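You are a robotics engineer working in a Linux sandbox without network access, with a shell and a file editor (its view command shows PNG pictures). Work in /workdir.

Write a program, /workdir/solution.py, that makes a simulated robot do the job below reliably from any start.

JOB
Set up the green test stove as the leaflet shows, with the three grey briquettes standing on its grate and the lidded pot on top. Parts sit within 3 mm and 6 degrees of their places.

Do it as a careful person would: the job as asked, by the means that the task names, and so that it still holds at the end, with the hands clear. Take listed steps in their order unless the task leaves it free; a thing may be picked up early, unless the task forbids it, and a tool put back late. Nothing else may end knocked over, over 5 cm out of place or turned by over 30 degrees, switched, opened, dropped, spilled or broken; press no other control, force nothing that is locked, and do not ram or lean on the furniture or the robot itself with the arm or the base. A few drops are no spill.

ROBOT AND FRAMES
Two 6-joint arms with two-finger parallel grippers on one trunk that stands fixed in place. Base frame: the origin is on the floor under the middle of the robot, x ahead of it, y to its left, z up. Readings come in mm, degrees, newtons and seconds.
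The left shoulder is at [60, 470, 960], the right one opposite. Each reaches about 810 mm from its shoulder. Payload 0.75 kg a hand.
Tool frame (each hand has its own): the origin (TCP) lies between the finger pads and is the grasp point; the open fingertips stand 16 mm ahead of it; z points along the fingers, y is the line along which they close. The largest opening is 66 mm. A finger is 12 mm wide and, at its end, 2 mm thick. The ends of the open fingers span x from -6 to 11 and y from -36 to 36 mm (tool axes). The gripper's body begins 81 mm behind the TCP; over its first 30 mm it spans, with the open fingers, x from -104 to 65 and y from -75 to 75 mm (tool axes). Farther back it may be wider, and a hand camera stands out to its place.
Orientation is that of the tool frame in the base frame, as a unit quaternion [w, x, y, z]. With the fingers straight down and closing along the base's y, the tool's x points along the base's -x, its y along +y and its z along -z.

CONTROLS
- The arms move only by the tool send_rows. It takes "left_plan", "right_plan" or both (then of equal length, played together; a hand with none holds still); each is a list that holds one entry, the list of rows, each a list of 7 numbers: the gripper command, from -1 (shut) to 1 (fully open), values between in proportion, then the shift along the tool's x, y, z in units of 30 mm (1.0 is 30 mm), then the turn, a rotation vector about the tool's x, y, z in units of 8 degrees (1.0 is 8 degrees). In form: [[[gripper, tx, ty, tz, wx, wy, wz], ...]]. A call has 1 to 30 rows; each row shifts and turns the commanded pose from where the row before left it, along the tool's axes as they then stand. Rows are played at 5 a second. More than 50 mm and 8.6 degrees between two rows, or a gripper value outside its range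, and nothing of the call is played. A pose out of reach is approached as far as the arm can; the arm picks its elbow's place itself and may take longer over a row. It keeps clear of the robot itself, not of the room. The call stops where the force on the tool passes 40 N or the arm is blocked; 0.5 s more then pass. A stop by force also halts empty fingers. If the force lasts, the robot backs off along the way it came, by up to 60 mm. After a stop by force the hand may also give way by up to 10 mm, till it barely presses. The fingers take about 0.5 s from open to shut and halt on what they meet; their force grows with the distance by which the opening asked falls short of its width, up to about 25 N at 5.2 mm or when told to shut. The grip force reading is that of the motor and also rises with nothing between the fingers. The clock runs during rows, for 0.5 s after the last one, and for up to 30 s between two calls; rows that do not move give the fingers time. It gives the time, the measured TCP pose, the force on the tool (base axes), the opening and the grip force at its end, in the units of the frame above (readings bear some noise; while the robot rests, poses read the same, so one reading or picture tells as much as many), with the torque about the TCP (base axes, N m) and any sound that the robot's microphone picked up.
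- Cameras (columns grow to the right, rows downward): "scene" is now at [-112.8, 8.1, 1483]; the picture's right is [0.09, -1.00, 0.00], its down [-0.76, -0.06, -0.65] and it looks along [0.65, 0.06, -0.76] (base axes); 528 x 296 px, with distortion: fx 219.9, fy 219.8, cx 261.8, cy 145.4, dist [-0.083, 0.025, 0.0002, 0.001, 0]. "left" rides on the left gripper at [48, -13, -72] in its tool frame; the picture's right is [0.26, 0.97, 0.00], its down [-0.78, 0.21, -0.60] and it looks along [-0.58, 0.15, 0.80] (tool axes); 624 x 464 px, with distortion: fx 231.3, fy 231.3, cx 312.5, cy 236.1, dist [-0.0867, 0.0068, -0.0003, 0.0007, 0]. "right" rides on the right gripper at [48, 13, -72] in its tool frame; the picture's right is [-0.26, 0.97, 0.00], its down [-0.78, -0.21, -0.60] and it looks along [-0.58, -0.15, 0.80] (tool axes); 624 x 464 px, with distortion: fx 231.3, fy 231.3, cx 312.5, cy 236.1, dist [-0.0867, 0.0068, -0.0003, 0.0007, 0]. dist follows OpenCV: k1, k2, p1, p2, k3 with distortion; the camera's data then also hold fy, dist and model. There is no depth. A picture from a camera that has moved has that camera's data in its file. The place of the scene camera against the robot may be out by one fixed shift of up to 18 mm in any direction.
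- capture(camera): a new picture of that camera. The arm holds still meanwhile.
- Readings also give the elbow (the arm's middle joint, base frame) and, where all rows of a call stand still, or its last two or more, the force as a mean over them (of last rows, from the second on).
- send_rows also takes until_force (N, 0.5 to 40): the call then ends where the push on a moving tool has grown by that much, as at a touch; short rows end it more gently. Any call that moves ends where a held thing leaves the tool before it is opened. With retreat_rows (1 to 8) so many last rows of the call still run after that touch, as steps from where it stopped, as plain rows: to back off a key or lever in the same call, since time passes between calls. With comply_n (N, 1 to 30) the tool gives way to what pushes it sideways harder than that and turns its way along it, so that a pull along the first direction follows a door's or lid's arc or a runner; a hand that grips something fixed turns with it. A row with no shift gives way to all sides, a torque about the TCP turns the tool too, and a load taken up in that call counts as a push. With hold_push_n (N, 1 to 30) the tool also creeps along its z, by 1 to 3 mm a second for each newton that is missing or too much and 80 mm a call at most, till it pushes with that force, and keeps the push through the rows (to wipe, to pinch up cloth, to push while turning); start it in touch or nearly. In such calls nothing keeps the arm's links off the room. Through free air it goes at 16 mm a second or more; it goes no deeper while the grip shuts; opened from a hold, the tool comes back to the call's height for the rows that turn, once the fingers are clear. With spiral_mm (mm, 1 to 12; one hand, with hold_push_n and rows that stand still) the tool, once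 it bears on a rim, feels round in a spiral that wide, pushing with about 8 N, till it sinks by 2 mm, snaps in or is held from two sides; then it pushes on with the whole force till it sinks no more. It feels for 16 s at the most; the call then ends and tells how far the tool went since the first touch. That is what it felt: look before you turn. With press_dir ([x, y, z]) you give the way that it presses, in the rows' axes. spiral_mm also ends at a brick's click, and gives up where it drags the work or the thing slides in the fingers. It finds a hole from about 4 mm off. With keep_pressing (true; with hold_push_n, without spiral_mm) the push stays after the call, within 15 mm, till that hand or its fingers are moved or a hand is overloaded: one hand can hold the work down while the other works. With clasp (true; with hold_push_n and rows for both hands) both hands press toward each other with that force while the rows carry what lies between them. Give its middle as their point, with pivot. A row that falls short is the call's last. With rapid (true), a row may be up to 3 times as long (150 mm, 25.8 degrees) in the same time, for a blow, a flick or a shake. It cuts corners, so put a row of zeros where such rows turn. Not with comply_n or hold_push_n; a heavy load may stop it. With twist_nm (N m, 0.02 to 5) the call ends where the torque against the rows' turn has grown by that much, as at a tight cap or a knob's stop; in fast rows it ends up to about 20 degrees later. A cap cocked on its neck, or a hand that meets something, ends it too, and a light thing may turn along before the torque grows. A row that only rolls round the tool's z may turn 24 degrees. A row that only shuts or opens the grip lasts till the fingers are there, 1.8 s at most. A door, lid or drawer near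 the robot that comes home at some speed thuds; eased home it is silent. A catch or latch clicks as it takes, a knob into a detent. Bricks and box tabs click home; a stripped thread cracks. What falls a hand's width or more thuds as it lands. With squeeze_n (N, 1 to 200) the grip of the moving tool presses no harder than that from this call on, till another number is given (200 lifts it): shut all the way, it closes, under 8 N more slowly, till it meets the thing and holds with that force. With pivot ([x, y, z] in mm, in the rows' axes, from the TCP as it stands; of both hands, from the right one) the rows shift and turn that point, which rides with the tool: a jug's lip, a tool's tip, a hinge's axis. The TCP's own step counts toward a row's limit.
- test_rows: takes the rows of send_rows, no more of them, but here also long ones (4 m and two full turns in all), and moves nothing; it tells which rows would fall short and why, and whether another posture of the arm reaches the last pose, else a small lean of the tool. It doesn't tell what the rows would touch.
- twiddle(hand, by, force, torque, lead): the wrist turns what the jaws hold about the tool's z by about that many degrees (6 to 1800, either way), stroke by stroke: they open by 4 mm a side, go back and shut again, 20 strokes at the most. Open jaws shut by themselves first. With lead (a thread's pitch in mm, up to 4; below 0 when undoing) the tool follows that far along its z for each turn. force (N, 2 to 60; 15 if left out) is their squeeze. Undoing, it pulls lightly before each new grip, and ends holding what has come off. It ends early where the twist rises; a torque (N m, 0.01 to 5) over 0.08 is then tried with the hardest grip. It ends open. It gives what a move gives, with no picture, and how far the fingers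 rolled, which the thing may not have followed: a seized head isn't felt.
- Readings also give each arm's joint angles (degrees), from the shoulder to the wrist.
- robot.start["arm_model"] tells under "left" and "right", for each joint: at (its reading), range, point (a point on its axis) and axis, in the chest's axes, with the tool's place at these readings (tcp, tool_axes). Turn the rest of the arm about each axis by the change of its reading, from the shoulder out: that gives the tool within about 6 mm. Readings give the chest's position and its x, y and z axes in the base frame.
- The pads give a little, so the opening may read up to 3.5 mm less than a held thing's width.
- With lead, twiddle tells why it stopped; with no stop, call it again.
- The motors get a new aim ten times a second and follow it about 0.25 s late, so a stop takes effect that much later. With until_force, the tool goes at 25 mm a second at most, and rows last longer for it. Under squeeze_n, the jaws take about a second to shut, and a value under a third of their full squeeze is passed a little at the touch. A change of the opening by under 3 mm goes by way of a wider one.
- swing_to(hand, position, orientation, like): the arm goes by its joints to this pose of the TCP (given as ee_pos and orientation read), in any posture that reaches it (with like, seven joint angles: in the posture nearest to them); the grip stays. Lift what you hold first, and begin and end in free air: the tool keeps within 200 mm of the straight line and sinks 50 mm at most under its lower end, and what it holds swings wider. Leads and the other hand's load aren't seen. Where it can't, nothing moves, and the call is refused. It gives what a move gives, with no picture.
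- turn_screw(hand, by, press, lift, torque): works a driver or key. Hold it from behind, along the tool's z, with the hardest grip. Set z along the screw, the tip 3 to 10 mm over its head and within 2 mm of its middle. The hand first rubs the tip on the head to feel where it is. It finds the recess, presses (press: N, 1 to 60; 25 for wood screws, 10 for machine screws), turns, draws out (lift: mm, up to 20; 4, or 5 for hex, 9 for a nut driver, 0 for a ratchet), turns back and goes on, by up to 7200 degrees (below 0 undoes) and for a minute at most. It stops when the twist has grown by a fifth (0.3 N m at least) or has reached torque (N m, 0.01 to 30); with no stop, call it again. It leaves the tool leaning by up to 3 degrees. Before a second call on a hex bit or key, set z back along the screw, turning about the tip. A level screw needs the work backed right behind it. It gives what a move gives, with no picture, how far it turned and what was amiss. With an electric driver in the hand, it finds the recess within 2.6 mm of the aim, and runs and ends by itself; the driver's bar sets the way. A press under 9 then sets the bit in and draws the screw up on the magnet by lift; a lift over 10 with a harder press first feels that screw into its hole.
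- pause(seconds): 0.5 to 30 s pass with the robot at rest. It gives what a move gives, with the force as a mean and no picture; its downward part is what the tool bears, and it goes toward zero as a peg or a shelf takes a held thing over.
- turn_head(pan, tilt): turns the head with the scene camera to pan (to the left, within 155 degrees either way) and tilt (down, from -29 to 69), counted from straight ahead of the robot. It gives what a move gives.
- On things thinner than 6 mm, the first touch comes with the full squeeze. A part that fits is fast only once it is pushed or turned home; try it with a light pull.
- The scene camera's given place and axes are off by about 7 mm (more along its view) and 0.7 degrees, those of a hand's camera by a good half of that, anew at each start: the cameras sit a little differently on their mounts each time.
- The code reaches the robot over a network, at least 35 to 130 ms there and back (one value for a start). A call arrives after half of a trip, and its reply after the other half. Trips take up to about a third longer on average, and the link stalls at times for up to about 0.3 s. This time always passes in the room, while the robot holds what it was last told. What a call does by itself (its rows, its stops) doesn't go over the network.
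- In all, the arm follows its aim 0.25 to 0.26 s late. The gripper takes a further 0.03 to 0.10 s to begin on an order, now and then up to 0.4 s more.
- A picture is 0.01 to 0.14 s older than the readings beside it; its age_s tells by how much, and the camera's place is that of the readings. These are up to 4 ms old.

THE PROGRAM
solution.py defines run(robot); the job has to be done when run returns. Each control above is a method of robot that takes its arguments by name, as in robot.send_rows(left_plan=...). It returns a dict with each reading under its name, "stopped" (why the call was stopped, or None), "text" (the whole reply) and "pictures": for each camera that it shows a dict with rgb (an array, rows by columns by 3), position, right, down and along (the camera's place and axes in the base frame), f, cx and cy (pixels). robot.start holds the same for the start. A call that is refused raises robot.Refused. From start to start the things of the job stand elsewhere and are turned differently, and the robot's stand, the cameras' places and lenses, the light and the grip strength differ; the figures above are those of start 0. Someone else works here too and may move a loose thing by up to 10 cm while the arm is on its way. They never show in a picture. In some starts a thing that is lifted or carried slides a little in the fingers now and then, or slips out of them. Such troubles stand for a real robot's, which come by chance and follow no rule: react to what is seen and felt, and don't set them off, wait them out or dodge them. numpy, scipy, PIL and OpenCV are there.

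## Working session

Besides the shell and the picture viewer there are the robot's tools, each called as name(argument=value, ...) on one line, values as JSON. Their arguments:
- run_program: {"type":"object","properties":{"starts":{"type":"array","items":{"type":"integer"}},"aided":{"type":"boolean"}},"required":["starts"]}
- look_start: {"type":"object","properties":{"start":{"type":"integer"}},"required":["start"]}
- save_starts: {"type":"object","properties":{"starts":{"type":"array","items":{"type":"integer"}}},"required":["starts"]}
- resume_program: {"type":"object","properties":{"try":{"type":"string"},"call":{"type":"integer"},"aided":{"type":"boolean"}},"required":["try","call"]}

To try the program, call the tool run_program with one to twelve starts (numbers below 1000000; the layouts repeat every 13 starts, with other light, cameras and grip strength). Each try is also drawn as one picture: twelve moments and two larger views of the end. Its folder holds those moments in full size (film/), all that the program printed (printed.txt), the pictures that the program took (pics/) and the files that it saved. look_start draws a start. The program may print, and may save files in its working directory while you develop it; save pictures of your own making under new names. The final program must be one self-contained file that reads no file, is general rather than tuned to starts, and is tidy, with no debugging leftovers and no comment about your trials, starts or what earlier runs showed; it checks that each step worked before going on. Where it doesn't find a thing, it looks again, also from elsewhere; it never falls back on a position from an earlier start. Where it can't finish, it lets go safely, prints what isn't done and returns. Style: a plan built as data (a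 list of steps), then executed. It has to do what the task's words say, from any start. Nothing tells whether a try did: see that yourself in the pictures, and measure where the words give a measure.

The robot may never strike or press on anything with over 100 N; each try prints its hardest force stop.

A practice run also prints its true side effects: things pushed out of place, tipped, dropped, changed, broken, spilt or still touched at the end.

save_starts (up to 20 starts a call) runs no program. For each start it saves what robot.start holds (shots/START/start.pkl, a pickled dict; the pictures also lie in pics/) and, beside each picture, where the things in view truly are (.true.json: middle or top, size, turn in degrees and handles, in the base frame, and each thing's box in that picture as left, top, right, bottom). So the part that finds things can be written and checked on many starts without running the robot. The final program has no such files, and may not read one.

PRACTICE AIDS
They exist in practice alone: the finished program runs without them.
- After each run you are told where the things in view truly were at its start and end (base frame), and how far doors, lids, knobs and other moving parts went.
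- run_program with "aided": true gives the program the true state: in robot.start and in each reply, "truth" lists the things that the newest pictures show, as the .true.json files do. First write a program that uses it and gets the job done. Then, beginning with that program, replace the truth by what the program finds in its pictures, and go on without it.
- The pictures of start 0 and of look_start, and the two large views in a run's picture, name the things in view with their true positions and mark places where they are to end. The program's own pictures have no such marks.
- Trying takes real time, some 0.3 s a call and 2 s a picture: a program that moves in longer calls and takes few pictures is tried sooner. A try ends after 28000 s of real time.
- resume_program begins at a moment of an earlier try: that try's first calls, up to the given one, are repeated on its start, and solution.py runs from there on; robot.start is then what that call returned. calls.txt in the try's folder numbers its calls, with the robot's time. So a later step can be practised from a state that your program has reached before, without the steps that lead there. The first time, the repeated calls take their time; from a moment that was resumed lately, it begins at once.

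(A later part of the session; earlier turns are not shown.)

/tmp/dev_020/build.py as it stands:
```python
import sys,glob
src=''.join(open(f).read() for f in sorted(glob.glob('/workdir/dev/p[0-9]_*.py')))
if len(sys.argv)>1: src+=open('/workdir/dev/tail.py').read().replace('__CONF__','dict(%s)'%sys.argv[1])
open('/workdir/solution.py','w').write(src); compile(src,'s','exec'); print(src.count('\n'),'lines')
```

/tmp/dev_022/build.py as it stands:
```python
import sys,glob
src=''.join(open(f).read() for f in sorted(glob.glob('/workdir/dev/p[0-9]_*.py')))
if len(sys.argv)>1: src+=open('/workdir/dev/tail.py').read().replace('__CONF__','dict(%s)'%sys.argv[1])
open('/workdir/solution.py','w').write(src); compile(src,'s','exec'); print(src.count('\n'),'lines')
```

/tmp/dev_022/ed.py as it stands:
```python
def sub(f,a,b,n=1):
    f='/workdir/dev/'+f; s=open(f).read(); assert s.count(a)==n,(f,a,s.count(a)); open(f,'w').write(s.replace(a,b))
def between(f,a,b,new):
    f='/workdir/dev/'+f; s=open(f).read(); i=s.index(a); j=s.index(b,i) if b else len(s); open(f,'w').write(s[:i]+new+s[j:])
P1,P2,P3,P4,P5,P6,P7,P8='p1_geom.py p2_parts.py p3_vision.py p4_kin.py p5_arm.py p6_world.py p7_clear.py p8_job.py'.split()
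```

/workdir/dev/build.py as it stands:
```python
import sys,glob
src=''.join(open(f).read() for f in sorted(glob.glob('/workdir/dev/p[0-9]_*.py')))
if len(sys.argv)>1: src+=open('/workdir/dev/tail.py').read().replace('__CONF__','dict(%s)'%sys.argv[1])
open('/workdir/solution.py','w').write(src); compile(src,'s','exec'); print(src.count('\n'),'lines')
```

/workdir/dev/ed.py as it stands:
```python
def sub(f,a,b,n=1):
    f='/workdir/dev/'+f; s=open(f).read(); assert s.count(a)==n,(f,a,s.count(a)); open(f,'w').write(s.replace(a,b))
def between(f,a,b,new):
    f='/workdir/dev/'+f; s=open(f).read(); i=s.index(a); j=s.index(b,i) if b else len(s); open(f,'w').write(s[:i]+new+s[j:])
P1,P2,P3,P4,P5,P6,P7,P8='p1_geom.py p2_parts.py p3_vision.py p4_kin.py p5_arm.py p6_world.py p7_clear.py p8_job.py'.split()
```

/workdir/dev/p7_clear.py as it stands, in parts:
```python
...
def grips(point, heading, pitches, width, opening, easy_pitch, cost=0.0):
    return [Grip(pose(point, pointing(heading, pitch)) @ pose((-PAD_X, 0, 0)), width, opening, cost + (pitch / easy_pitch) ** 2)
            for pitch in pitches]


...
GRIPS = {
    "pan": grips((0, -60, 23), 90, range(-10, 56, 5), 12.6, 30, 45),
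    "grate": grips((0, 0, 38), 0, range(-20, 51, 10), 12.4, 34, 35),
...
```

```bash
cd /workdir && python3 - <<'E'
exec(open('dev/ed.py').read())
sub(P7,'''    "pan": grips((0, -60, 23), 90, range(-10, 56, 5), 12.6, 30, 45),''','''    "pan": grips((0, -60, 23), 90, range(20, 56, 5), 12.6, 30, 45) + grips((0, -60, 23), 90, range(-10, 16, 5), 12.6, 30, 45, 1.5),''')
E
cat > dev/sum.py <<'E'
import sys,glob,re,collections
for d in sorted(glob.glob('/workdir/runs/%s_*'%sys.argv[1]),key=lambda d:int(re.findall(r'start(\d+)',d)[0])):
    try: L=open(d+'/diag.txt').read().split('\n')
    except OSError: print(d,'no diag'); continue
    n=int(re.findall(r'start(\d+)',d)[0]); o=''; ev=[]
    for l in L:
        w=l.split()
        if len(w)<3: continue
        if w[2]=='PICK': o+=' '+w[3][:2]+(re.findall(r'(left|right) pitch',l)[0][0].upper())+re.findall(r'pitch (\d+)',l)[0]+('' if 'goal' in l else '>')
        if w[2]=='insert' and w[3]!='table': o+='+' if w[4]=='True' else '-'
        if w[2]=='PUT' and 'true' in l: o+='%.1f'%float(re.findall(r'true \[ *([\d.]+)',l)[0])
        if w[2] in('TROUBLE','TRUTH','REGAIN','FORGET','STOPPED','SOUND'): ev.append(w[0]+' '+' '.join(w[2:])[:70].replace('TROUBLE the','!').replace('stopped in row','row').replace('the force on the tool passed its limit at','')); o+=w[2][0].lower() if w[2]!='TROUBLE' else '!'
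    print('%d(L%d)'%(n,n%13),o,'|',' '.join(L[-2].split()[:4]), 'CRASH' if 'Traceback' in '\n'.join(L) else '')
    if len(sys.argv)>2:
        for e in ev[:int(sys.argv[2])]: print('      ',e)
E
python3 dev/build.py ""
```

```text
1845 lines
```

run_program(starts=[26,27,28,29,30,31,32,33,34,35,36,38], aided=true)

```text
start 26: the program ran to its end; ended at 998 s after 501 calls; force stops 1, the hardest at 40 N; side effects: none; picture: runs/023_start26/film.png
truly, at the start (base frame, mm): silver ash pan middle [356.0, -276.0, 764.0], turned -71.0 degrees; black grate middle [460.0, 277.0, 774.0], turned -84.0 degrees; grey test briquette middle [315.0, -77.0, 783.0], turned -48.0 degrees; grey test briquette middle [488.0, -237.0, 783.0], turned -95.0 degrees; grey test briquette middle [478.0, -309.0, 783.0], turned -4.0 degrees; clay fire ring middle [480.0, -114.0, 787.0], turned -103.0 degrees; black pot rest middle [350.0, 305.0, 770.0], turned -124.0 degrees; black pot rest middle [286.0, 317.0, 770.0], turned -10.0 degrees; black pot rest middle [313.0, 144.0, 770.0], turned 102.0 degrees; silver test pot middle [638.0, 344.0, 780.0], turned 84.0 degrees; silver pot lid middle [653.0, -114.0, 768.0], turned -86.0 degrees; green stove body middle [450.0, 100.0, 785.0], turned -45.0 degrees; pink serving spoon middle [647.0, 37.0, 757.0], turned 166.0 degrees
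truly, at the end (base frame, mm): silver ash pan middle [431.0, 82.0, 770.0], turned -46.0 degrees; black grate middle [451.0, 99.0, 824.0], turned 72.0 degrees; grey test briquette middle [443.0, 126.0, 839.0], turned 15.0 degrees; grey test briquette middle [430.0, 82.0, 839.0], turned -170.0 degrees; grey test briquette middle [478.0, 94.0, 839.0], turned -92.0 degrees; clay fire ring middle [480.0, -114.0, 787.0], turned -103.0 degrees; black pot rest middle [350.0, 305.0, 770.0], turned -124.0 degrees; black pot rest middle [286.0, 317.0, 770.0], turned -10.0 degrees; black pot rest middle [313.0, 144.0, 770.0], turned 102.0 degrees; silver test pot middle [638.0, 344.0, 780.0], turned 84.0 degrees; silver pot lid middle [653.0, -114.0, 768.0], turned -86.0 degrees; stove leaflet middle [424.0, 565.0, 883.0], turned -90.0 degrees
slide the ash pan into the door: the rest is not where it was
stand the second briquette on the grate: the briquette is not where it was
stand the second briquette on the grate: the briquette is not where it was
stand the second briquette on the grate: the briquette is not where it was
stand the second briquette on the grate: the briquette is not where it was
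stand the second briquette on the grate: the briquette is not where it was
stand the second briquette on the grate: the briquette is not where it was
stand the second briquette on the grate: the briquette is not where it was
stand the second briquette on the grate: the briquette is not where it was
stand the second briquette on the grate: the briquette is not where it was
stand the second briquette on the grate: the briquette is not where it was
stand the second briquette on the grate: the briquette is not where it was
could not stand the second briquette on the grate
not done: stand the second briquette on the grate
not done: set the fire ring on the keys
not done: set the first pot rest in its notch
not done: set the second pot rest in its notch
not done: set the third pot rest in its notch
not done: set the pot on the rests
not done: put the lid on the pot

start 27: the program ran to its end; ended at 1051 s after 619 calls; force stops 7, the hardest at 40 N; side effects: none; picture: runs/023_start27/film.png
truly, at the start (base frame, mm): silver ash pan middle [348.0, -209.0, 764.0], turned -10.0 degrees; black grate middle [461.0, 280.0, 774.0], turned -93.0 degrees; grey test briquette middle [468.0, -232.0, 783.0], turned -107.0 degrees; grey test briquette middle [322.0, -74.0, 783.0], turned 137.0 degrees; grey test briquette middle [480.0, -294.0, 783.0], turned -17.0 degrees; clay fire ring middle [476.0, -92.0, 787.0], turned -89.0 degrees; black pot rest middle [346.0, 279.0, 770.0], turned -142.0 degrees; black pot rest middle [286.0, 275.0, 770.0], turned -52.0 degrees; black pot rest middle [300.0, 163.0, 770.0], turned 26.0 degrees; silver test pot middle [622.0, 289.0, 780.0], turned 5.0 degrees; silver pot lid middle [627.0, -99.0, 768.0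], turned -97.0 degrees; green stove body middle [450.0, 100.0, 785.0], turned -45.0 degrees; pink serving spoon middle [647.0, 37.0, 757.0], turned 166.0 degrees
truly, at the end (base frame, mm): silver ash pan middle [432.0, 82.0, 770.0], turned -45.0 degrees; black grate middle [449.0, 101.0, 824.0], turned -163.0 degrees; grey test briquette middle [479.0, 94.0, 839.0], turned 170.0 degrees; grey test briquette middle [429.0, 81.0, 839.0], turned -137.0 degrees; grey test briquette middle [443.0, 129.0, 839.0], turned -159.0 degrees; clay fire ring middle [416.0, -51.0, 787.0], turned -15.0 degrees; black pot rest middle [346.0, 279.0, 770.0], turned -142.0 degrees; black pot rest middle [286.0, 275.0, 770.0], turned -52.0 degrees; black pot rest middle [300.0, 163.0, 770.0], turned 26.0 degrees; silver test pot middle [622.0, 289.0, 780.0], turned 5.0 degrees; silver pot lid middle [627.0, -99.0, 768.0], turned -97.0 degrees; stove leaflet middle [424.0, 565.0, 883.0], turned -90.0 degrees
stand the first briquette on the grate: the briquette is not where it was
set the fire ring on the keys: the ring does not go in
set the fire ring on the keys: the ring is not where it was
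set the fire ring on the keys: the left arm stopped in row 4 (left hand): the force on the tool passed its limit at 40 N (the readings are from after the stop); the commanded pose is now the measured one
set the fire ring on the keys: the ring does not go in
set the fire ring on the keys: the ring does not go in
set the fire ring on the keys: the ring is not where it was
could not set the fire ring on the keys
not done: set the fire ring on the keys
not done: set the first pot rest in its notch
not done: set the second pot rest in its notch
not done: set the third pot rest in its notch
not done: set the pot on the rests
not done: put the lid on the pot

start 28: the program ran to its end; ended at 805 s after 471 calls; force stops 10, the hardest at 40 N; side effects: st can is still touched; picture: runs/023_start28/film.png
truly, at the start (base frame, mm): silver ash pan middle [382.0, -223.0, 764.0], turned -91.0 degrees; black grate middle [469.0, 274.0, 774.0], turned -88.0 degrees; grey test briquette middle [433.0, -295.0, 783.0], turned 79.0 degrees; grey test briquette middle [323.0, -111.0, 783.0], turned -13.0 degrees; grey test briquette middle [493.0, -200.0, 783.0], turned -90.0 degrees; clay fire ring middle [432.0, -94.0, 787.0], turned -94.0 degrees; black pot rest middle [300.0, -13.0, 770.0], turned 59.0 degrees; black pot rest middle [333.0, 304.0, 770.0], turned 13.0 degrees; black pot rest middle [284.0, 375.0, 770.0], turned -139.0 degrees; silver test pot middle [630.0, 292.0, 780.0], turned -78.0 degrees; silver pot lid middle [614.0, -127.0, 768.0], turned -137.0 degrees; green stove body middle [450.0, 100.0, 785.0], turned -45.0 degrees; pink serving spoon middle [647.0, 37.0, 757.0], turned 166.0 degrees
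truly, at the end (base frame, mm): silver ash pan middle [432.0, 87.0, 770.0], turned -46.0 degrees; black grate middle [452.0, 105.0, 824.0], turned -138.0 degrees; grey test briquette middle [429.0, 86.0, 839.0], turned 4.0 degrees; grey test briquette middle [478.0, 98.0, 839.0], turned -74.0 degrees; grey test briquette middle [446.0, 132.0, 839.0], turned -141.0 degrees; clay fire ring middle [450.0, 105.0, 849.0], turned -46.0 degrees; black pot rest middle [494.0, 147.0, 885.0], turned 44.0 degrees; black pot rest middle [392.0, 122.0, 885.0], turned -16.0 degrees; black pot rest middle [464.0, 48.0, 885.0], turned 104.0 degrees; silver test pot middle [449.0, 105.0, 980.0], turned 135.0 degrees; silver pot lid middle [614.0, -127.0, 768.0], turned -137.0 degrees; green stove body middle [450.0, 105.0, 785.0], turned -47.0 degrees; pink serving spoon middle [647.0, 37.0, 757.0], turned 166.0 degrees; charcoal lump middle [827.0, 117.0, 754.0], turned 90.0 degrees
set the fire ring on the keys: the left arm stopped in row 4 (left hand): the force on the tool passed its limit at 40 N (the readings are from after the stop); the commanded pose is now the measured one
set the fire ring on the keys: the left arm stopped in row 4 (left hand): the force on the tool passed its limit at 40 N (the readings are from after the stop); the commanded pose is now the measured one
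set the fire ring on the keys: the left arm stopped in row 5 (left hand): the force on the tool passed its limit at 40 N (the readings are from after the stop); the commanded pose is now the measured one
set the fire ring on the keys: the left arm stopped in row 5 (left hand): the force on the tool passed its limit at 40 N (the readings are from after the stop); the commanded pose is now the measured one
set the fire ring on the keys: the stove is not where it was
set the pot on the rests: the pot is not where it was
set the pot on the rests: there is no clear way for the left arm
set the pot on the rests: there is no clear way for the left arm
set the pot on the rests: there is no clear way for the left arm
set the pot on the rests: there is no clear way for the left arm
set the pot on the rests: there is no clear way for the left arm
set the pot on the rests: there is no clear way for the left arm
set the pot on the rests: there is no clear way for the left arm
set the pot on the rests: there is no clear way for the left arm
set the pot on the rests: there is no clear way for the left arm
set the pot on the rests: there is no clear way for the left arm
set the pot on the rests: there is no clear way for the left arm
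could not set the pot on the rests
there is no clear way for the left arm
there is no clear way for the left arm
there is no clear way for the left arm
there is no clear way for the left arm
not done: set the pot on the rests
not done: put the lid on the pot

start 29: the program ran to its end; ended at 813 s after 457 calls; force stops 0; side effects: none; picture: runs/023_start29/film.png
truly, at the start (base frame, mm): silver ash pan middle [280.0, -233.0, 764.0], turned 8.0 degrees; black grate middle [387.0, 275.0, 774.0], turned -96.0 degrees; grey test briquette middle [363.0, -231.0, 783.0], turned 91.0 degrees; grey test briquette middle [441.0, -189.0, 783.0], turned -95.0 degrees; grey test briquette middle [465.0, -260.0, 783.0], turned 40.0 degrees; clay fire ring middle [420.0, -90.0, 787.0], turned -90.0 degrees; black pot rest middle [257.0, 37.0, 770.0], turned -177.0 degrees; black pot rest middle [280.0, 286.0, 770.0], turned -85.0 degrees; black pot rest middle [281.0, -61.0, 770.0], turned -1.0 degrees; silver test pot middle [566.0, 283.0, 780.0], turned 2.0 degrees; silver pot lid middle [600.0, -97.0, 768.0], turned 174.0 degrees; green stove body middle [400.0, 100.0, 785.0], turned -45.0 degrees; pink serving spoon middle [597.0, 37.0, 757.0], turned 166.0 degrees
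truly, at the end (base frame, mm): silver ash pan middle [382.0, 83.0, 770.0], turned -45.0 degrees; grey test briquette middle [380.0, 79.0, 839.0], turned 161.0 degrees; clay fire ring middle [400.0, 100.0, 849.0], turned -164.0 degrees; black pot rest middle [341.0, 115.0, 885.0], turned -16.0 degrees; black pot rest middle [416.0, 43.0, 885.0], turned 103.0 degrees; silver test pot middle [401.0, 100.0, 935.0], turned -45.0 degrees; silver pot lid middle [402.0, 100.0, 976.0], turned -122.0 degrees; stove leaflet middle [374.0, 565.0, 883.0], turned -90.0 degrees

start 30: the program ran to its end; ended at 1021 s after 588 calls; force stops 0; side effects: none; picture: runs/023_start30/film.png
truly, at the start (base frame, mm): silver ash pan middle [384.0, -299.0, 764.0], turned 178.0 degrees; black grate middle [533.0, 225.0, 774.0], turned -94.0 degrees; grey test briquette middle [472.0, -263.0, 783.0], turned -77.0 degrees; grey test briquette middle [575.0, -261.0, 783.0], turned -83.0 degrees; grey test briquette middle [539.0, -326.0, 783.0], turned -106.0 degrees; clay fire ring middle [533.0, -157.0, 787.0], turned 88.0 degrees; black pot rest middle [352.0, 7.0, 770.0], turned 97.0 degrees; black pot rest middle [359.0, 170.0, 770.0], turned -53.0 degrees; black pot rest middle [418.0, 193.0, 770.0], turned 55.0 degrees; silver test pot middle [741.0, 145.0, 780.0], turned -39.0 degrees; silver pot lid middle [688.0, -268.0, 768.0], turned -173.0 degrees; green stove body middle [500.0, 50.0, 785.0], turned -45.0 degrees; pink serving spoon middle [697.0, -13.0, 757.0], turned 166.0 degrees
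truly, at the end (base frame, mm): silver ash pan middle [481.0, 33.0, 770.0], turned -45.0 degrees; black grate middle [501.0, 49.0, 824.0], turned -159.0 degrees; grey test briquette middle [483.0, 32.0, 839.0], turned -138.0 degrees; clay fire ring middle [501.0, 49.0, 849.0], turned 75.0 degrees; black pot rest middle [544.0, 92.0, 885.0], turned 45.0 degrees; black pot rest middle [443.0, 65.0, 885.0], turned -15.0 degrees; black pot rest middle [516.0, -7.0, 885.0], turned 105.0 degrees; silver test pot middle [499.0, 50.0, 935.0], turned -46.0 degrees; silver pot lid middle [500.0, 50.0, 976.0], turned -167.0 degrees; stove leaflet middle [474.0, 515.0, 883.0], turned -90.0 degrees
set the pot on the rests: the pot is not where it was

start 31: the program ran to its end; ended at 1115 s after 575 calls; force stops 0; side effects: none; picture: runs/023_start31/film.png
truly, at the start (base frame, mm): silver ash pan middle [359.0, -182.0, 764.0], turned -16.0 degrees; black grate middle [458.0, 281.0, 774.0], turned -94.0 degrees; grey test briquette middle [395.0, -52.0, 783.0], turned -147.0 degrees; grey test briquette middle [381.0, -308.0, 783.0], turned -37.0 degrees; grey test briquette middle [501.0, -243.0, 783.0], turned -130.0 degrees; clay fire ring middle [501.0, -96.0, 787.0], turned -89.0 degrees; black pot rest middle [366.0, 283.0, 770.0], turned 34.0 degrees; black pot rest middle [288.0, 269.0, 770.0], turned -139.0 degrees; black pot rest middle [305.0, 94.0, 770.0], turned -175.0 degrees; silver test pot middle [611.0, 291.0, 780.0], turned -93.0 degrees; silver pot lid middle [634.0, -250.0, 768.0], turned -87.0 degrees; green stove body middle [450.0, 100.0, 785.0], turned -45.0 degrees; pink serving spoon middle [647.0, 38.0, 757.0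], turned 166.0 degrees; stove leaflet middle [423.0, 565.0, 883.0], turned -90.0 degrees
truly, at the end (base frame, mm): silver ash pan middle [433.0, 82.0, 770.0], turned -45.0 degrees; grey test briquette middle [443.0, 125.0, 839.0], turned -155.0 degrees; grey test briquette middle [478.0, 93.0, 839.0], turned -115.0 degrees; grey test briquette middle [431.0, 81.0, 839.0], turned 143.0 degrees; clay fire ring middle [450.0, 100.0, 849.0], turned -45.0 degrees; black pot rest middle [366.0, 283.0, 770.0], turned 34.0 degrees; black pot rest middle [288.0, 269.0, 770.0], turned -139.0 degrees; black pot rest middle [303.0, 107.0, 758.0], turned -175.0 degrees; silver test pot middle [611.0, 291.0, 780.0], turned -93.0 degrees; silver pot lid middle [634.0, -250.0, 768.0], turned -87.0 degrees; stove leaflet middle [423.0, 565.0, 883.0], turned -90.0 degrees
stand the third briquette on the grate: the briquette is not where it was
set the first pot rest in its notch: the fingers met something on their way round the rest
set the first pot rest in its notch: the fingers met something on their way round the rest
set the first pot rest in its notch: the fingers met something on their way round the rest
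set the first pot rest in its notch: the fingers met something on their way round the rest
set the first pot rest in its notch: the fingers met something on their way round the rest
set the first pot rest in its notch: the rest is not where it was
set the first pot rest in its notch: the fingers met something on their way round the rest
set the first pot rest in its notch: the fingers met something on their way round the rest
set the first pot rest in its notch: the fingers met something on their way round the rest
set the first pot rest in its notch: the fingers met something on their way round the rest
set the first pot rest in its notch: the fingers met something on their way round the rest
set the first pot rest in its notch: the fingers met something on their way round the rest
could not set the first pot rest in its notch
not done: set the first pot rest in its notch
not done: set the second pot rest in its notch
not done: set the third pot rest in its notch
not done: set the pot on the rests
not done: put the lid on the pot

start 32: the program ran to its end; ended at 850 s after 507 calls; force stops 0; side effects: none; picture: runs/023_start32/film.png
truly, at the start (base frame, mm): silver ash pan middle [286.0, -118.0, 764.0], turned 13.0 degrees; black grate middle [418.0, 322.0, 774.0], turned -96.0 degrees; grey test briquette middle [335.0, -237.0, 783.0], turned 113.0 degrees; grey test briquette middle [439.0, -153.0, 783.0], turned -101.0 degrees; grey test briquette middle [422.0, -210.0, 783.0], turned 168.0 degrees; clay fire ring middle [420.0, -40.0, 787.0], turned -90.0 degrees; black pot rest middle [265.0, 285.0, 770.0], turned -164.0 degrees; black pot rest middle [241.0, 198.0, 770.0], turned -34.0 degrees; black pot rest middle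 [254.0, 110.0, 770.0], turned -58.0 degrees; silver test pot middle [590.0, 296.0, 780.0], turned -89.0 degrees; silver pot lid middle [581.0, -67.0, 768.0], turned -97.0 degrees; green stove body middle [400.0, 150.0, 785.0], turned -45.0 degrees; pink serving spoon middle [597.0, 87.0, 757.0], turned 166.0 degrees
truly, at the end (base frame, mm): silver ash pan middle [381.0, 133.0, 770.0], turned -46.0 degrees; black grate middle [401.0, 150.0, 824.0], turned -54.0 degrees; grey test briquette middle [380.0, 129.0, 839.0], turned 121.0 degrees; clay fire ring middle [400.0, 150.0, 849.0], turned -44.0 degrees; black pot rest middle [415.0, 92.0, 885.0], turned 105.0 degrees; black pot rest middle [341.0, 165.0, 885.0], turned -16.0 degrees; silver test pot middle [399.0, 149.0, 935.0], turned -45.0 degrees; silver pot lid middle [400.0, 151.0, 976.0], turned -49.0 degrees; stove leaflet middle [399.0, 613.0, 883.0], turned -89.0 degrees
slide the ash pan into the door: the pan lies otherwise than planned for
slide the ash pan into the door: the briquette is not where it was
set the second pot rest in its notch: the rest is not where it was

start 33: the program ran to its end; ended at 1021 s after 596 calls; force stops 0; side effects: none; picture: runs/023_start33/film.png
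truly, at the start (base frame, mm): silver ash pan middle [342.0, -214.0, 764.0], turned -8.0 degrees; black grate middle [481.0, 282.0, 774.0], turned -86.0 degrees; grey test briquette middle [430.0, -217.0, 783.0], turned 13.0 degrees; grey test briquette middle [362.0, -47.0, 783.0], turned 25.0 degrees; grey test briquette middle [510.0, -292.0, 783.0], turned 115.0 degrees; clay fire ring middle [470.0, -90.0, 787.0], turned -90.0 degrees; black pot rest middle [309.0, 291.0, 770.0], turned 1.0 degrees; black pot rest middle [382.0, 263.0, 770.0], turned 166.0 degrees; black pot rest middle [290.0, 188.0, 770.0], turned 79.0 degrees; silver test pot middle [686.0, 189.0, 780.0], turned -96.0 degrees; silver pot lid middle [632.0, -233.0, 768.0], turned -1.0 degrees; green stove body middle [450.0, 100.0, 785.0], turned -45.0 degrees; pink serving spoon middle [647.0, 37.0, 757.0], turned 166.0 degrees
truly, at the end (base frame, mm): silver ash pan middle [431.0, 83.0, 770.0], turned -45.0 degrees; grey test briquette middle [430.0, 81.0, 839.0], turned -72.0 degrees; clay fire ring middle [449.0, 100.0, 849.0], turned -45.0 degrees; black pot rest middle [464.0, 43.0, 885.0], turned -75.0 degrees; black pot rest middle [391.0, 116.0, 885.0], turned 166.0 degrees; black pot rest middle [492.0, 143.0, 885.0], turned 45.0 degrees; silver test pot middle [449.0, 102.0, 935.0], turned 135.0 degrees; silver pot lid middle [449.0, 103.0, 976.0], turned 71.0 degrees; stove leaflet middle [424.0, 565.0, 883.0], turned -90.0 degrees
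lay the grate in its recess: the grate slipped out
set the pot on the rests: the pot is not where it was
set the pot on the rests: the pot is not where it was

start 34: the program ran to its end; ended at 679 s after 421 calls; force stops 35, the hardest at 40 N; side effects: none; picture: runs/023_start34/film.png
truly, at the start (base frame, mm): silver ash pan middle [391.0, -185.0, 764.0], turned -68.0 degrees; black grate middle [551.0, 325.0, 774.0], turned -100.0 degrees; grey test briquette middle [343.0, -73.0, 783.0], turned -93.0 degrees; grey test briquette middle [413.0, -45.0, 783.0], turned 172.0 degrees; grey test briquette middle [521.0, -171.0, 783.0], turned 77.0 degrees; clay fire ring middle [516.0, -43.0, 787.0], turned -93.0 degrees; black pot rest middle [356.0, 50.0, 770.0], turned -16.0 degrees; black pot rest middle [344.0, 165.0, 770.0], turned 14.0 degrees; black pot rest middle [395.0, 287.0, 770.0], turned -165.0 degrees; silver test pot middle [738.0, 248.0, 780.0], turned 173.0 degrees; silver pot lid middle [660.0, -93.0, 768.0], turned -91.0 degrees; green stove body middle [500.0, 150.0, 785.0], turned -45.0 degrees; pink serving spoon middle [697.0, 87.0, 757.0], turned 166.0 degrees
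truly, at the end (base frame, mm): silver ash pan middle [481.0, 133.0, 770.0], turned -46.0 degrees; black grate middle [502.0, 151.0, 824.0], turned 49.0 degrees; grey test briquette middle [536.0, 152.0, 839.0], turned -42.0 degrees; grey test briquette middle [521.0, 327.0, 768.0], turned 172.0 degrees; grey test briquette middle [477.0, 168.0, 826.0], turned 5.0 degrees; clay fire ring middle [463.0, -1.0, 787.0], turned -120.0 degrees; black pot rest middle [335.0, 72.0, 770.0], turned 1.0 degrees; black pot rest middle [344.0, 165.0, 770.0], turned 14.0 degrees; black pot rest middle [395.0, 287.0, 770.0], turned -165.0 degrees; silver test pot middle [738.0, 248.0, 780.0], turned 173.0 degrees; silver pot lid middle [660.0, -93.0, 768.0], turned -91.0 degrees; stove leaflet middle [487.0, 612.0, 883.0], turned -90.0 degrees
set the fire ring on the keys: the left arm stopped in row 6 (left hand): the force on the tool passed its limit at 40 N (the readings are from after the stop); the commanded pose is now the measured one
set the fire ring on the keys: the left arm stopped in row 6 (left hand): the force on the tool passed its limit at 40 N (the readings are from after the stop); the commanded pose is now the measured one
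set the fire ring on the keys: the left arm stopped in row 4 (left hand): the force on the tool passed its limit at 40 N (the readings are from after the stop); the commanded pose is now the measured one
set the fire ring on the keys: the left arm stopped in row 5 (left hand): the force on the tool passed its limit at 40 N (the readings are from after the stop); the commanded pose is now the measured one
set the fire ring on the keys: the left arm stopped in row 5 (left hand): the force on the tool passed its limit at 40 N (the readings are from after the stop); the commanded pose is now the measured one
set the fire ring on the keys: the left arm stopped in row 5 (left hand): the force on the tool passed its limit at 40 N (the readings are from after the stop); the commanded pose is now the measured one
set the fire ring on the keys: the left arm stopped in row 5 (left hand): the force on the tool passed its limit at 40 N (the readings are from after the stop); the commanded pose is now the measured one
set the fire ring on the keys: the left arm stopped in row 6 (left hand): the force on the tool passed its limit at 40 N (the readings are from after the stop); the commanded pose is now the measured one
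set the fire ring on the keys: the left arm stopped in row 5 (left hand): the force on the tool passed its limit at 40 N (the readings are from after the stop); the commanded pose is now the measured one
set the fire ring on the keys: the ring is not where it was
set the fire ring on the keys: the left arm stopped in row 4 (left hand): the force on the tool passed its limit at 40 N (the readings are from after the stop); the commanded pose is now the measured one
could not set the fire ring on the keys
not done: set the fire ring on the keys
not done: set the first pot rest in its notch
not done: set the second pot rest in its notch
not done: set the third pot rest in its notch
not done: set the pot on the rests
not done: put the lid on the pot

start 35: the program ran to its end; ended at 949 s after 537 calls; force stops 2, the hardest at 40 N; side effects: st can is still touched; picture: runs/023_start35/film.png
truly, at the start (base frame, mm): silver ash pan middle [312.0, -143.0, 764.0], turned -179.0 degrees; black grate middle [449.0, 283.0, 774.0], turned -86.0 degrees; grey test briquette middle [487.0, -225.0, 783.0], turned -12.0 degrees; grey test briquette middle [450.0, -288.0, 783.0], turned 61.0 degrees; grey test briquette middle [305.0, -272.0, 783.0], turned 70.0 degrees; clay fire ring middle [503.0, -116.0, 787.0], turned -97.0 degrees; black pot rest middle [308.0, 129.0, 770.0], turned -175.0 degrees; black pot rest middle [307.0, -35.0, 770.0], turned -12.0 degrees; black pot rest middle [316.0, 270.0, 770.0], turned -61.0 degrees; silver test pot middle [710.0, 174.0, 780.0], turned -7.0 degrees; silver pot lid middle [653.0, -165.0, 768.0], turned -87.0 degrees; green stove body middle [450.0, 100.0, 785.0], turned -45.0 degrees
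truly, at the end (base frame, mm): silver ash pan middle [432.0, 82.0, 770.0], turned -45.0 degrees; grey test briquette middle [444.0, 126.0, 839.0], turned -20.0 degrees; grey test briquette middle [477.0, 94.0, 839.0], turned -22.0 degrees; grey test briquette middle [430.0, 82.0, 839.0], turned 161.0 degrees; clay fire ring middle [450.0, 100.0, 849.0], turned -44.0 degrees; black pot rest middle [391.0, 114.0, 885.0], turned -15.0 degrees; black pot rest middle [466.0, 43.0, 885.0], turned -75.0 degrees; silver test pot middle [446.0, 103.0, 977.0], turned -49.0 degrees; silver pot lid middle [653.0, -165.0, 768.0], turned -87.0 degrees; green stove body middle [450.0, 100.0, 785.0], turned -45.0 degrees; pink serving spoon middle [647.0, 37.0, 757.0], turned 166.0 degrees; stove leaflet middle [424.0, 565.0, 883.0], turned -90.0 degrees
stand the third briquette on the grate: the briquette is not where it was
set the third pot rest in its notch: the rest is not where it was
set the pot on the rests: the stove is not where it was
set the pot on the rests: the pot is not where it was
set the pot on the rests: there is no clear way for the left arm
set the pot on the rests: there is no clear way for the left arm
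set the pot on the rests: there is no clear way for the left arm
set the pot on the rests: there is no clear way for the left arm
set the pot on the rests: there is no clear way for the left arm
set the pot on the rests: there is no clear way for the left arm
set the pot on the rests: there is no clear way for the left arm
set the pot on the rests: there is no clear way for the left arm
set the pot on the rests: there is no clear way for the left arm
could not set the pot on the rests
there is no clear way for the left arm
there is no clear way for the left arm
there is no clear way for the left arm
there is no clear way for the left arm
not done: set the pot on the rests
not done: put the lid on the pot

start 36: the program ran to its end; ended at 1162 s after 678 calls; force stops 1, the hardest at 40 N; side effects: none; picture: runs/023_start36/film.png
truly, at the start (base frame, mm): silver ash pan middle [349.0, -223.0, 764.0], turned -177.0 degrees; black grate middle [456.0, 271.0, 774.0], turned -84.0 degrees; grey test briquette middle [456.0, -256.0, 783.0], turned 153.0 degrees; grey test briquette middle [526.0, -309.0, 783.0], turned -148.0 degrees; grey test briquette middle [365.0, -86.0, 783.0], turned -60.0 degrees; clay fire ring middle [477.0, -131.0, 787.0], turned -93.0 degrees; black pot rest middle [306.0, 293.0, 770.0], turned 19.0 degrees; black pot rest middle [300.0, 187.0, 770.0], turned -100.0 degrees; black pot rest middle [351.0, 287.0, 770.0], turned 94.0 degrees; silver test pot middle [696.0, 191.0, 780.0], turned -86.0 degrees; silver pot lid middle [647.0, -158.0, 768.0], turned -85.0 degrees; green stove body middle [450.0, 100.0, 785.0], turned -45.0 degrees; pink serving spoon middle [647.0, 38.0, 757.0], turned 166.0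 degrees
truly, at the end (base frame, mm): silver ash pan middle [430.0, 82.0, 770.0], turned -46.0 degrees; black grate middle [451.0, 101.0, 824.0], turned -127.0 degrees; grey test briquette middle [431.0, 81.0, 839.0], turned 83.0 degrees; clay fire ring middle [450.0, 100.0, 849.0], turned -44.0 degrees; black pot rest middle [466.0, 42.0, 885.0], turned -75.0 degrees; black pot rest middle [393.0, 114.0, 885.0], turned 165.0 degrees; silver test pot middle [451.0, 100.0, 935.0], turned -45.0 degrees; silver pot lid middle [452.0, 101.0, 976.0], turned -26.0 degrees; stove leaflet middle [436.0, 560.0, 883.0], turned -88.0 degrees
lay the grate in its recess: the pot is not where it was
lay the grate in its recess: the pot is not where it was
lay the grate in its recess: the pot is not where it was
lay the grate in its recess: the pot is not where it was
lay the grate in its recess: the pot is not where it was
lay the grate in its recess: the pot is not where it was
lay the grate in its recess: the pot is not where it was
lay the grate in its recess: the pot is not where it was
lay the grate in its recess: the pot is not where it was

start 38: the program ran to its end; ended at 942 s after 537 calls; force stops 2, the hardest at 40 N; side effects: none; picture: runs/023_start38/film.png
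truly, at the start (base frame, mm): silver ash pan middle [381.0, -100.0, 764.0], turned -176.0 degrees; black grate middle [531.0, 277.0, 774.0], turned -78.0 degrees; grey test briquette middle [398.0, -262.0, 783.0], turned -115.0 degrees; grey test briquette middle [499.0, -230.0, 783.0], turned -28.0 degrees; grey test briquette middle [473.0, -290.0, 783.0], turned 15.0 degrees; clay fire ring middle [520.0, -90.0, 787.0], turned -90.0 degrees; black pot rest middle [397.0, 272.0, 770.0], turned 58.0 degrees; black pot rest middle [357.0, 196.0, 770.0], turned 8.0 degrees; black pot rest middle [337.0, 244.0, 770.0], turned -16.0 degrees; silver test pot middle [690.0, 201.0, 780.0], turned -87.0 degrees; silver pot lid middle [665.0, -182.0, 768.0], turned -87.0 degrees; green stove body middle [500.0, 100.0, 785.0], turned -45.0 degrees; pink serving spoon middle [697.0, 38.0, 757.0], turned 166.0 degrees
truly, at the end (base frame, mm): silver ash pan middle [482.0, 83.0, 770.0], turned -45.0 degrees; grey test briquette middle [481.0, 81.0, 839.0], turned 152.0 degrees; clay fire ring middle [501.0, 99.0, 849.0], turned -45.0 degrees; black pot rest middle [518.0, 40.0, 885.0], turned -75.0 degrees; black pot rest middle [443.0, 114.0, 885.0], turned -15.0 degrees; silver test pot middle [498.0, 100.0, 935.0], turned -45.0 degrees; silver pot lid middle [500.0, 100.0, 976.0], turned -77.0 degrees; stove leaflet middle [473.0, 565.0, 883.0], turned -90.0 degrees
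```

```bash
cd /workdir && python3 dev/sum.py 023; grep -h NAMES runs/023_start26/diag.txt
```

```text
26(L0) f brR0>f! brR0> paR15s!+2.3 grL20-+1.4 brR50t+++3.0 brR40+1.8 brL50+5.1r brL20++1.1rr brL10+1.6 brL10!r brL10!r brL10!r brL10!r brL10!r brL10!r brL10!r brL10!r brL10!r brL10!r brL10!! | 501 998 END 1314 
27(L1)  brR10> paR20s!+s!+t1.5 grL20+t1.4 brR50! brR50+2.3 brL10+1.4 brR20> brL10++2.0 riR0> riL0-----! riL0!s!s! riL10s!s!s!-----! riL0-----!t riL0!! | 619 1051 END 1655 
28(L2)  brR0> reR0> paR20s!+2.3 grL10+1.0 brR50++++1.6 brR40+++0.8 brR0> brL10+2.2 riL30s!s!s!s!s!s!s!s!s!t!r+1.4 reL20+1.2 reL20+1.0r reL20+1.7 poL20!!!!!!!!!!!!!!!!! | 471 805 END 1266 
29(L3)  reR0> paR20-+1.0 grL10+1.4 brR40+1.2 brR30+1.2 brR0> brL10++++1.6 riR30+1.4 reL30++0.4 reL10+0.6 reL10+1.2 poL0+1.4 liR50+1.0 | 457 813 END 1242 
30(L4)  paR20+t2.0 grL30+t1.4 brR50++t1.2 brR40++t2.2 brR10>t brL20+++t0.3r brR40++++t3.3 riR40+t0.0 reL30++t1.3 reL10+t0.5 reL0>t reR50+t2.4rr poL55t!t poL20+t1.0 liR50+t1.0 | 588 1021 END 1496 
31(L5)  brR0> paR10> paR20-+1.0 grL20+1.4 brR50++1.0 brR40++1.1 brL30! brL10+2.1 riR0> riL0+0.0 reL30!rf reL30!rf reL30!rf reL30!rft reL10!rf reL10f! reL10!rf reL10!rf reL10!rf reL10!rf reL10!rf reL10!! | 575 1115 END 1543 
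32(L6)  paR15! paR15f! paR15+2.0 grL10+1.0 brR50++++1.0 brR40++1.2 brR0> brL10++0.3 riL10+1.4 reL10+1.9 reL10! reL20+0.9 reL0+1.6 poL0t++1.4 liR60+2.2 | 507 850 END 1274 
33(L7)  brR10> paR20+2.0 grL20s!rft grL20+1.0 brR50t+++2.3 brR40+++3.0r brL10+0.8 brL10+1.2 riR0> riL0+0.0 reL10+0.8 reL0+0.7 reL20+1.5 poL30t! poL0! poL0++2.2 liR60+1.0 | 596 1021 END 1556 
34(L8)  brR0>t reL0>t brR10> paR30s!+t1.0 grL20+t2.0 brL50++t1.6 brR60+1.1r brL30+t0.8 riL30s!s!s!s!s!s!s!s!s!s!s!s!s!s!s!s!s!s!s!s!s!s!s!s!s!s!s!tt! riL10s!s!s!!s!s!s!s!t | 421 679 END 962 
35(L9)  reR0> paR20s!+1.5 grL20+1.0 brR50++1.2 brR40++1.8 brR0> brL20! brL10+1.6 riR0> riL10s!+1.0 reL10++0.8 reL10+0.7 reL20!rf reL20+1.2 poL35!r++2.2r poL10t!!!!!!!!!!!!!!! | 537 948 END 1466 
36(L10)  brR0> paR20-+5.0r paR20s!+3.2 grL20f! grL20f! grL20f! grL20f! grL20f! grL20f! grL20f! grL20f! grL20f! grL20+1.4 brR50tt++1.3 brR40+1.1r brL10++1.6r brL40-++0.3 riR0> riL0+1.0 reL20+1.8 reL10+2.1 reL20++0.7 poL35t++1.0 liR50+1.4 | 678 1162 END 1718 
38(L12)  paL20> paR25s!+s!+1.0 grL20+1.0 brR60+1.6 brR50+1.1 brR0> brL10+++0.3 riR0> riL10+1.0 reL20+0.8r reL10+0.7 reL30+1.5 poL35> poL10+++2.0 liR60+2.0 | 537 942 END 1357 
   8   20 NAMES ['stove leaflet']
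```

```bash
cd /workdir && for s in 26 27 28 29 30 31 32 33 34 35 36 38; do echo -n "$s: "; grep -B3 "insert pan" runs/023_start$s/diag.txt | grep -v look | grep -A3 "aim \[ *-*0\.[0-9]* *-5\." | cut -c10-110 | tr -s ' ' | tr '\n' '|' | sed 's/stopped in row/row/; s/(right hand): the force on the tool passed its limit at 40//g; s/TROUBLE[^|]*|//'; echo; done; grep -n -B4 -A3 "STOPPED" runs/023_start26/diag.txt | cut -c1-150; grep -v "^#" runs/023_start26/calls.txt | sed -n '84,90p' | cut -c1-250
```

```text
26: 
27: 
28: 
29:  aim [-0. -5. 2.3] at [-1.1 -3.9 3.3] q [46. 75.]| aim [-0. 2.5 0.8] at [-1.3 -1.1 1.8] q [47. 73.]| insert pan True [-0.5 -0.8 1.3]|
30:  aim [ 0. -5. 0.5] at [-0.7 -3.6 2.6] q [50. 67.]| aim [ 0. 2.5 -1. ] at [-0.5 -0.3 2. ] q [51. 65.]| insert pan True [-0.1 -0.3 1.8]|
31:  aim [-0. -5. 2.3] at [ 0. -3.6 3.9] q [51. 68.]| aim [-0. 2.5 0.8] at [-1. 0.1 2.1] q [52. 65.]| insert pan True [-0. -0.4 1.8]|
32:  aim [-0. -5. 0.5] at [-2.4 -4.1 5.6] q [59. 48.]| aim [-0. 2.5 -1. ] at [-2.2 -0.2 1.8] q [61. 45.]| insert pan True [-1.3 0.1 1.3]|
33:  aim [-0. -5. 0.5] at [-1. -3.2 3.4] q [52. 63.]| aim [-0. 2.5 -1. ] at [-1.1 0.4 0.6] q [53. 61.]| insert pan True [-1. 0.6 0.6]|
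34: 
35: 
36:  aim [-0. -5. 2.3] at [-0.8 -2.8 4.7] q [51. 65.]| aim [-0. 2.5 0.8] at [-1. 1.3 3.7] q [52. 63.]| insert pan True [-0.5 1.7 3.8]||
38: 
73- 107  204     aim [  7.  -96.8   3. ] at [  6.5 -96.8   2.8] q [36. 92.]
74- 108  207     aim [  1.2 -80.    2.5] at [  0.6 -79.7   2.1] q [40. 87.]
75- 109  210     aim [  0. -45.   2.] at [ -1.3 -44.6   3.4] q [45. 75.]
76- 110  213     aim [ 0.  -5.   0.5] at [-0.1 -5.   2.7] q [53. 60.]
77: 111  215 STOPPED stopped in row 5 (right hand): the force on the tool passed its limit at 40 [100, 56]
78- 111  215 TROUBLE the right arm stopped in row 5 (right hand): the force on the tool passed its limit at 40 N (the readings are from after the stop
79- 112  215   look right st84 ri76 PA40! po65 re94 | slid [-1.1  0.1 -0.7 -0.1 -0.5 -0.2] tilt 0.7 true 1 off [-0.8 -0.8  2.6]
80- 112  215   insert pan True [-0.8 -0.8  2.6]
84 171.6 s send_rows
85 171.7 s capture
86 173.8 s send_rows
87 173.9 s capture
88 176.5 s send_rows
89 177.8 s send_rows
90 178.6 s send_rows
```

```bash
cd /workdir && sed -n '/PICK ring/,/STEP set the first/p' runs/023_start28/diag.txt | sed 's/stopped in row/row/; s/(left hand): the force on the tool passed its limit at//' | grep -v TROUBLE.*row | cut -c1-170 | tr -s ' ' | head -48
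```

```text
 303 514 PICK ring [435.4 -93.8 750.6] left pitch 30 w 10 cost 6.5 to goal
 306 524 jaws 25 -> 24.8
 307 524 look left st91 ri95 li98 po91 gr42! br76 br60 br63 re98
 309 527 look left st92 ri91 li97 gr51 br58 br41! re96
 313 533 jaws 0 -> 10.1
 314 533 look left st96 ri87 li70 gr72 br62 br44!
 315 536 STOPPED row 10 40 [53, 102]
 317 538 STOPPED row 3 40 [54, 102]
 319 540 STOPPED row 4 40 [54, 102]
 319 540 again
 321 542 STOPPED row 4 40 [55, 102]
 323 545 STOPPED row 5 40 [56, 101]
 325 547 STOPPED row 4 40 [56, 101]
 325 547 again
 327 549 STOPPED row 5 40 [59, 101]
 329 552 STOPPED row 5 40 [60, 101]
 329 552 again
 331 554 STOPPED row 5 40 [63, 101]
 331 554 again
 334 559 TRUTH green stove body [450.0, 105.0, 785.0] -47.0 tilt 0
 334 559 look left st55 le79 RI83 po77 gr58 br63 re85 re93 re83 | slid [ 3.8 1.4 1.7 -0.8 2.6 -1.7] tilt 2.5 true 3 off [ 0.7 6.7 77.9]
 336 561 look left st42! le72 RI72 li100 po64 gr41! br56 br65 re85 re91 re84 | slid [ 3.8 1.4 1.7 -0.8 2.6 -1.7] tilt 0.7 true 1 off [-1.3 1.3 40.4]
 336 561 TROUBLE the stove is not where it was
 336 561 again
 337 564 REGAIN stove [454.7 102.3 749.9]
 341 576 look scene st93 le77 pa82 li95 po95 br83 re91 re88 re88
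 345 587 jaws 66 -> 66.1
 346 587 look right st86 pa83 li83 po79 gr81 br86 br73 br86 re95 re86
 351 606 look left st98 le77 RI88 po77 gr86 br76 br82 re79 re86 re86 | slid [ 3.1 0.7 2.4 -0.3 2.6 -1.3] tilt 0.8 true 1 off [-1.4 0.6 78.6]
 353 609 look left st96 le76 RI86 po62 gr84 br70 br83 re91 re87 re85 | slid [ 3.1 0.7 2.4 -0.3 2.6 -1.3] tilt 0.2 true 0 off [-0.1 0.4 44.4]
 355 612 look left st85 le82 RI76 li96 po60 gr47 br69 br43! re89 re91 re85 | slid [ 3.1 0.7 2.4 -0.3 2.6 -1.3] tilt 0.3 true 0 off [-1. -0.4 14.4]
 358 616 aim [-0. 0. 7.] at [0. 0. 6.1] q [29. 87.]
 359 618 aim [-0. 0. 1.] at [ 0.3 -0.3 1.5] q [29. 88.]
 360 620 aim [-0. 0. -3.5] at [ 0.8 -0.1 0.9] q [29. 88.]
 361 620 look left st70 le83 RI82 li95 gr47 br70 br37! re87 re85 re76 | slid [ 3. 0.1 2.7 0.5 2.7 -1.7] tilt 0.3 true 0 off [-0.3 0.7 1.1]
 361 620 insert ring True [-0.3 0.7 1.1]
 363 623 jaws 20 -> 20.6
 365 625 look left st68 le76 ri94 li88 po71 gr24! br54 br19! re86 re88 re84
 365 625 PUT ring [1.1 0.4 0.8] true [ 1.4 -0.5 0. ] tilt 0 fwd/left bel [-0.8 -0.7] true [-1.4 -0.2]
 365 625 STEP set the first pot rest in its notch
```

```bash
cd /workdir && sed -n '/PICK ring/,$p' runs/023_start34/diag.txt | sed 's/stopped in row/row/; s/(left hand): the force on the tool passed its limit at//' | grep -v TROUBLE.*row | cut -c1-140 | tr -s ' ' | awk '/STOPPED/{printf "%s:%s%s ", $1,$7,$8; next} /again/{next} {print}' | head -30; ls runs/023_start34/film; cat dev/show.py
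```

```text
 286 491 PICK ring [530.1 -36.2 750.4] left pitch 30 w 10 cost 7.7 to goal
 289 501 jaws 25 -> 25.1
 290 501 look left st88 ri84 po84 gr71 br74 br51 br50 li98
 292 503 look left st89 ri79 po79 gr72 br65 br68
 295 508 jaws 0 -> 10.0
 296 508 look left st86 ri71 pa72 br73 br62
297:[48,102] 299:[49,102] 301:[49,102] 303:[51,102] 305:[52,102] 307:[53,102] 309:[54,102] 311:[54,102] 313:[54,102] 315:[56,102] 317:[56,102] 319:[57,102] 321:[58,102] 323:[58,102] 325:[58,102] 327:[58,102] 329:[59,102] 331:[59,102] 333:[59,102] 335:[58,102] 337:[58,102] 339:[55,102] 341:[56,102] 343:[55,102] 345:[51,102] 347:[52,102] 349:[53,102]  352 573 TRUTH grey test briquette [521.0, 327.0, 768.0] 172.0 tilt 90
 352 573 TRUTH grey test briquette [477.0, 168.0, 826.0] 5.0 tilt 84
 352 573 look left RI1! po69 li90 | slid [-0. -0. 0. 0. 0. 0.] tilt 0.4 true 27 off [-4.1 -1.9 76.7]
 352 573 TROUBLE the ring is not where it was
 356 584 look left st86 RI11! pa68 po39! gr41! br34! re75 re86 br29! | slid [-0. -0.1 0. 0. -0. 0. ] tilt 0.5 true 24 off [-0.3 2
 358 588 look left st90 RI2! pa57 po41! gr56 br83 br38! re65 re78 re94 | slid [-0. -0.1 0. 0. -0. 0. ] tilt 0.1 true 23 off [-2.7 
 363 595 look left st78 RI2! pa65 po98 br88 re64 re90 re77 | slid [-0. -0.1 0. 0. -0. 0. ] tilt 0.6 true 22 off [-1.9 -2. 21.9]
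 368 603 aim [-0. 0. 2.] at [ 5.5 -5.5 8.7] q [49. 63.]
 368 603 insert table False [ 5.5 -5.5 8.7]
 370 605 jaws 20 -> 19.9
 372 607 look left st82 ri66 pa77 po96 gr70 br81 br36! re66 re86 br29! li88
 372 607 PUT ring [10.3 0.4 1.8] 
 372 607 PICK ring [488.9 15.2 750.4] left pitch 10 w 10 cost 2.2 to goal
 375 616 jaws 25 -> 24.9
 376 616 look left st85 ri73 pa58 gr66 re75 li87
 378 619 look left st73 ri71 pa52 re79 li97
 384 628 jaws 0 -> 9.4
 385 628 look left st75 ri69 pa35! re84 li96
386:[57,102] 388:[57,102] 390:[58,102]  390 634 TROUBLE could not set the fire ring on the keys
 393 639 look left st90 RI76 pa89 gr75 br44! re89 re90 li72 | slid [-1.1 -0.9 0.8 0.7 -0.3 0.2] tilt 1.4 true 1 off [-3.3 2.8 77.9]
394:[38,102] 396:[38,102]  399 646 look left st88 RI86 gr43! br47 re90 re100 | slid [-3.1 -1.7 7.5 0.5 -3. -4.5] tilt 3.3 true 3 off [-6.1 3.4 31.9]
401:[47,102]  406 654 look left st91 RI80 gr39! br39! re97 | slid [-3.1 -1.7 7.5 0.5 -3. -4.5] tilt 0.1 true 0 off [-1.1 -0.5 15.6]
410:[47,102]  413 663 aim [0. 0. 2.] at [-0.6 -0.2 3.7] q [55. 47.]
 414 664 aim [ 0. 0. -2.5] at [-0.6 -0. 1.7] q [54. 48.]
00_0s.png
01_33s.png
02_70s.png
03_93s.png
04_127s.png
05_161s.png
06_218s.png
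07_274s.png
08_341s.png
09_423s.png
10_559s.png
11_679s.png
# show.py run size cols n[:kind,kind][r] ...   overlays of the belief after a look (r: raw crop, no dots)
exec(open('dev/vis.py').read())
R=Run(sys.argv[1]); size=int(sys.argv[2]); ims=[]
for a in sys.argv[4:]:
    raw=a.endswith('!'); n,_,k=a.rstrip('!').partition(':'); W,v=R.view(int(n)); B=[b for b in W.things if not k or b.kind in k.split(',') or 'held' in k and b.held]
    ims.append(label(overlay(v,B,W.things,size=size,whole=not k,flip=R.snaps[int(n)][1]!='scene',dots=not raw),a))
sheet(ims,int(sys.argv[3]))
```

```bash
cd /workdir && python3 - <<'E'
import cv2,numpy as np
a=cv2.imread('runs/023_start34/film/10_559s.png'); print(a.shape)
cv2.imwrite('pics/m.png',a)
E
```

```text
(400, 640, 3)
```

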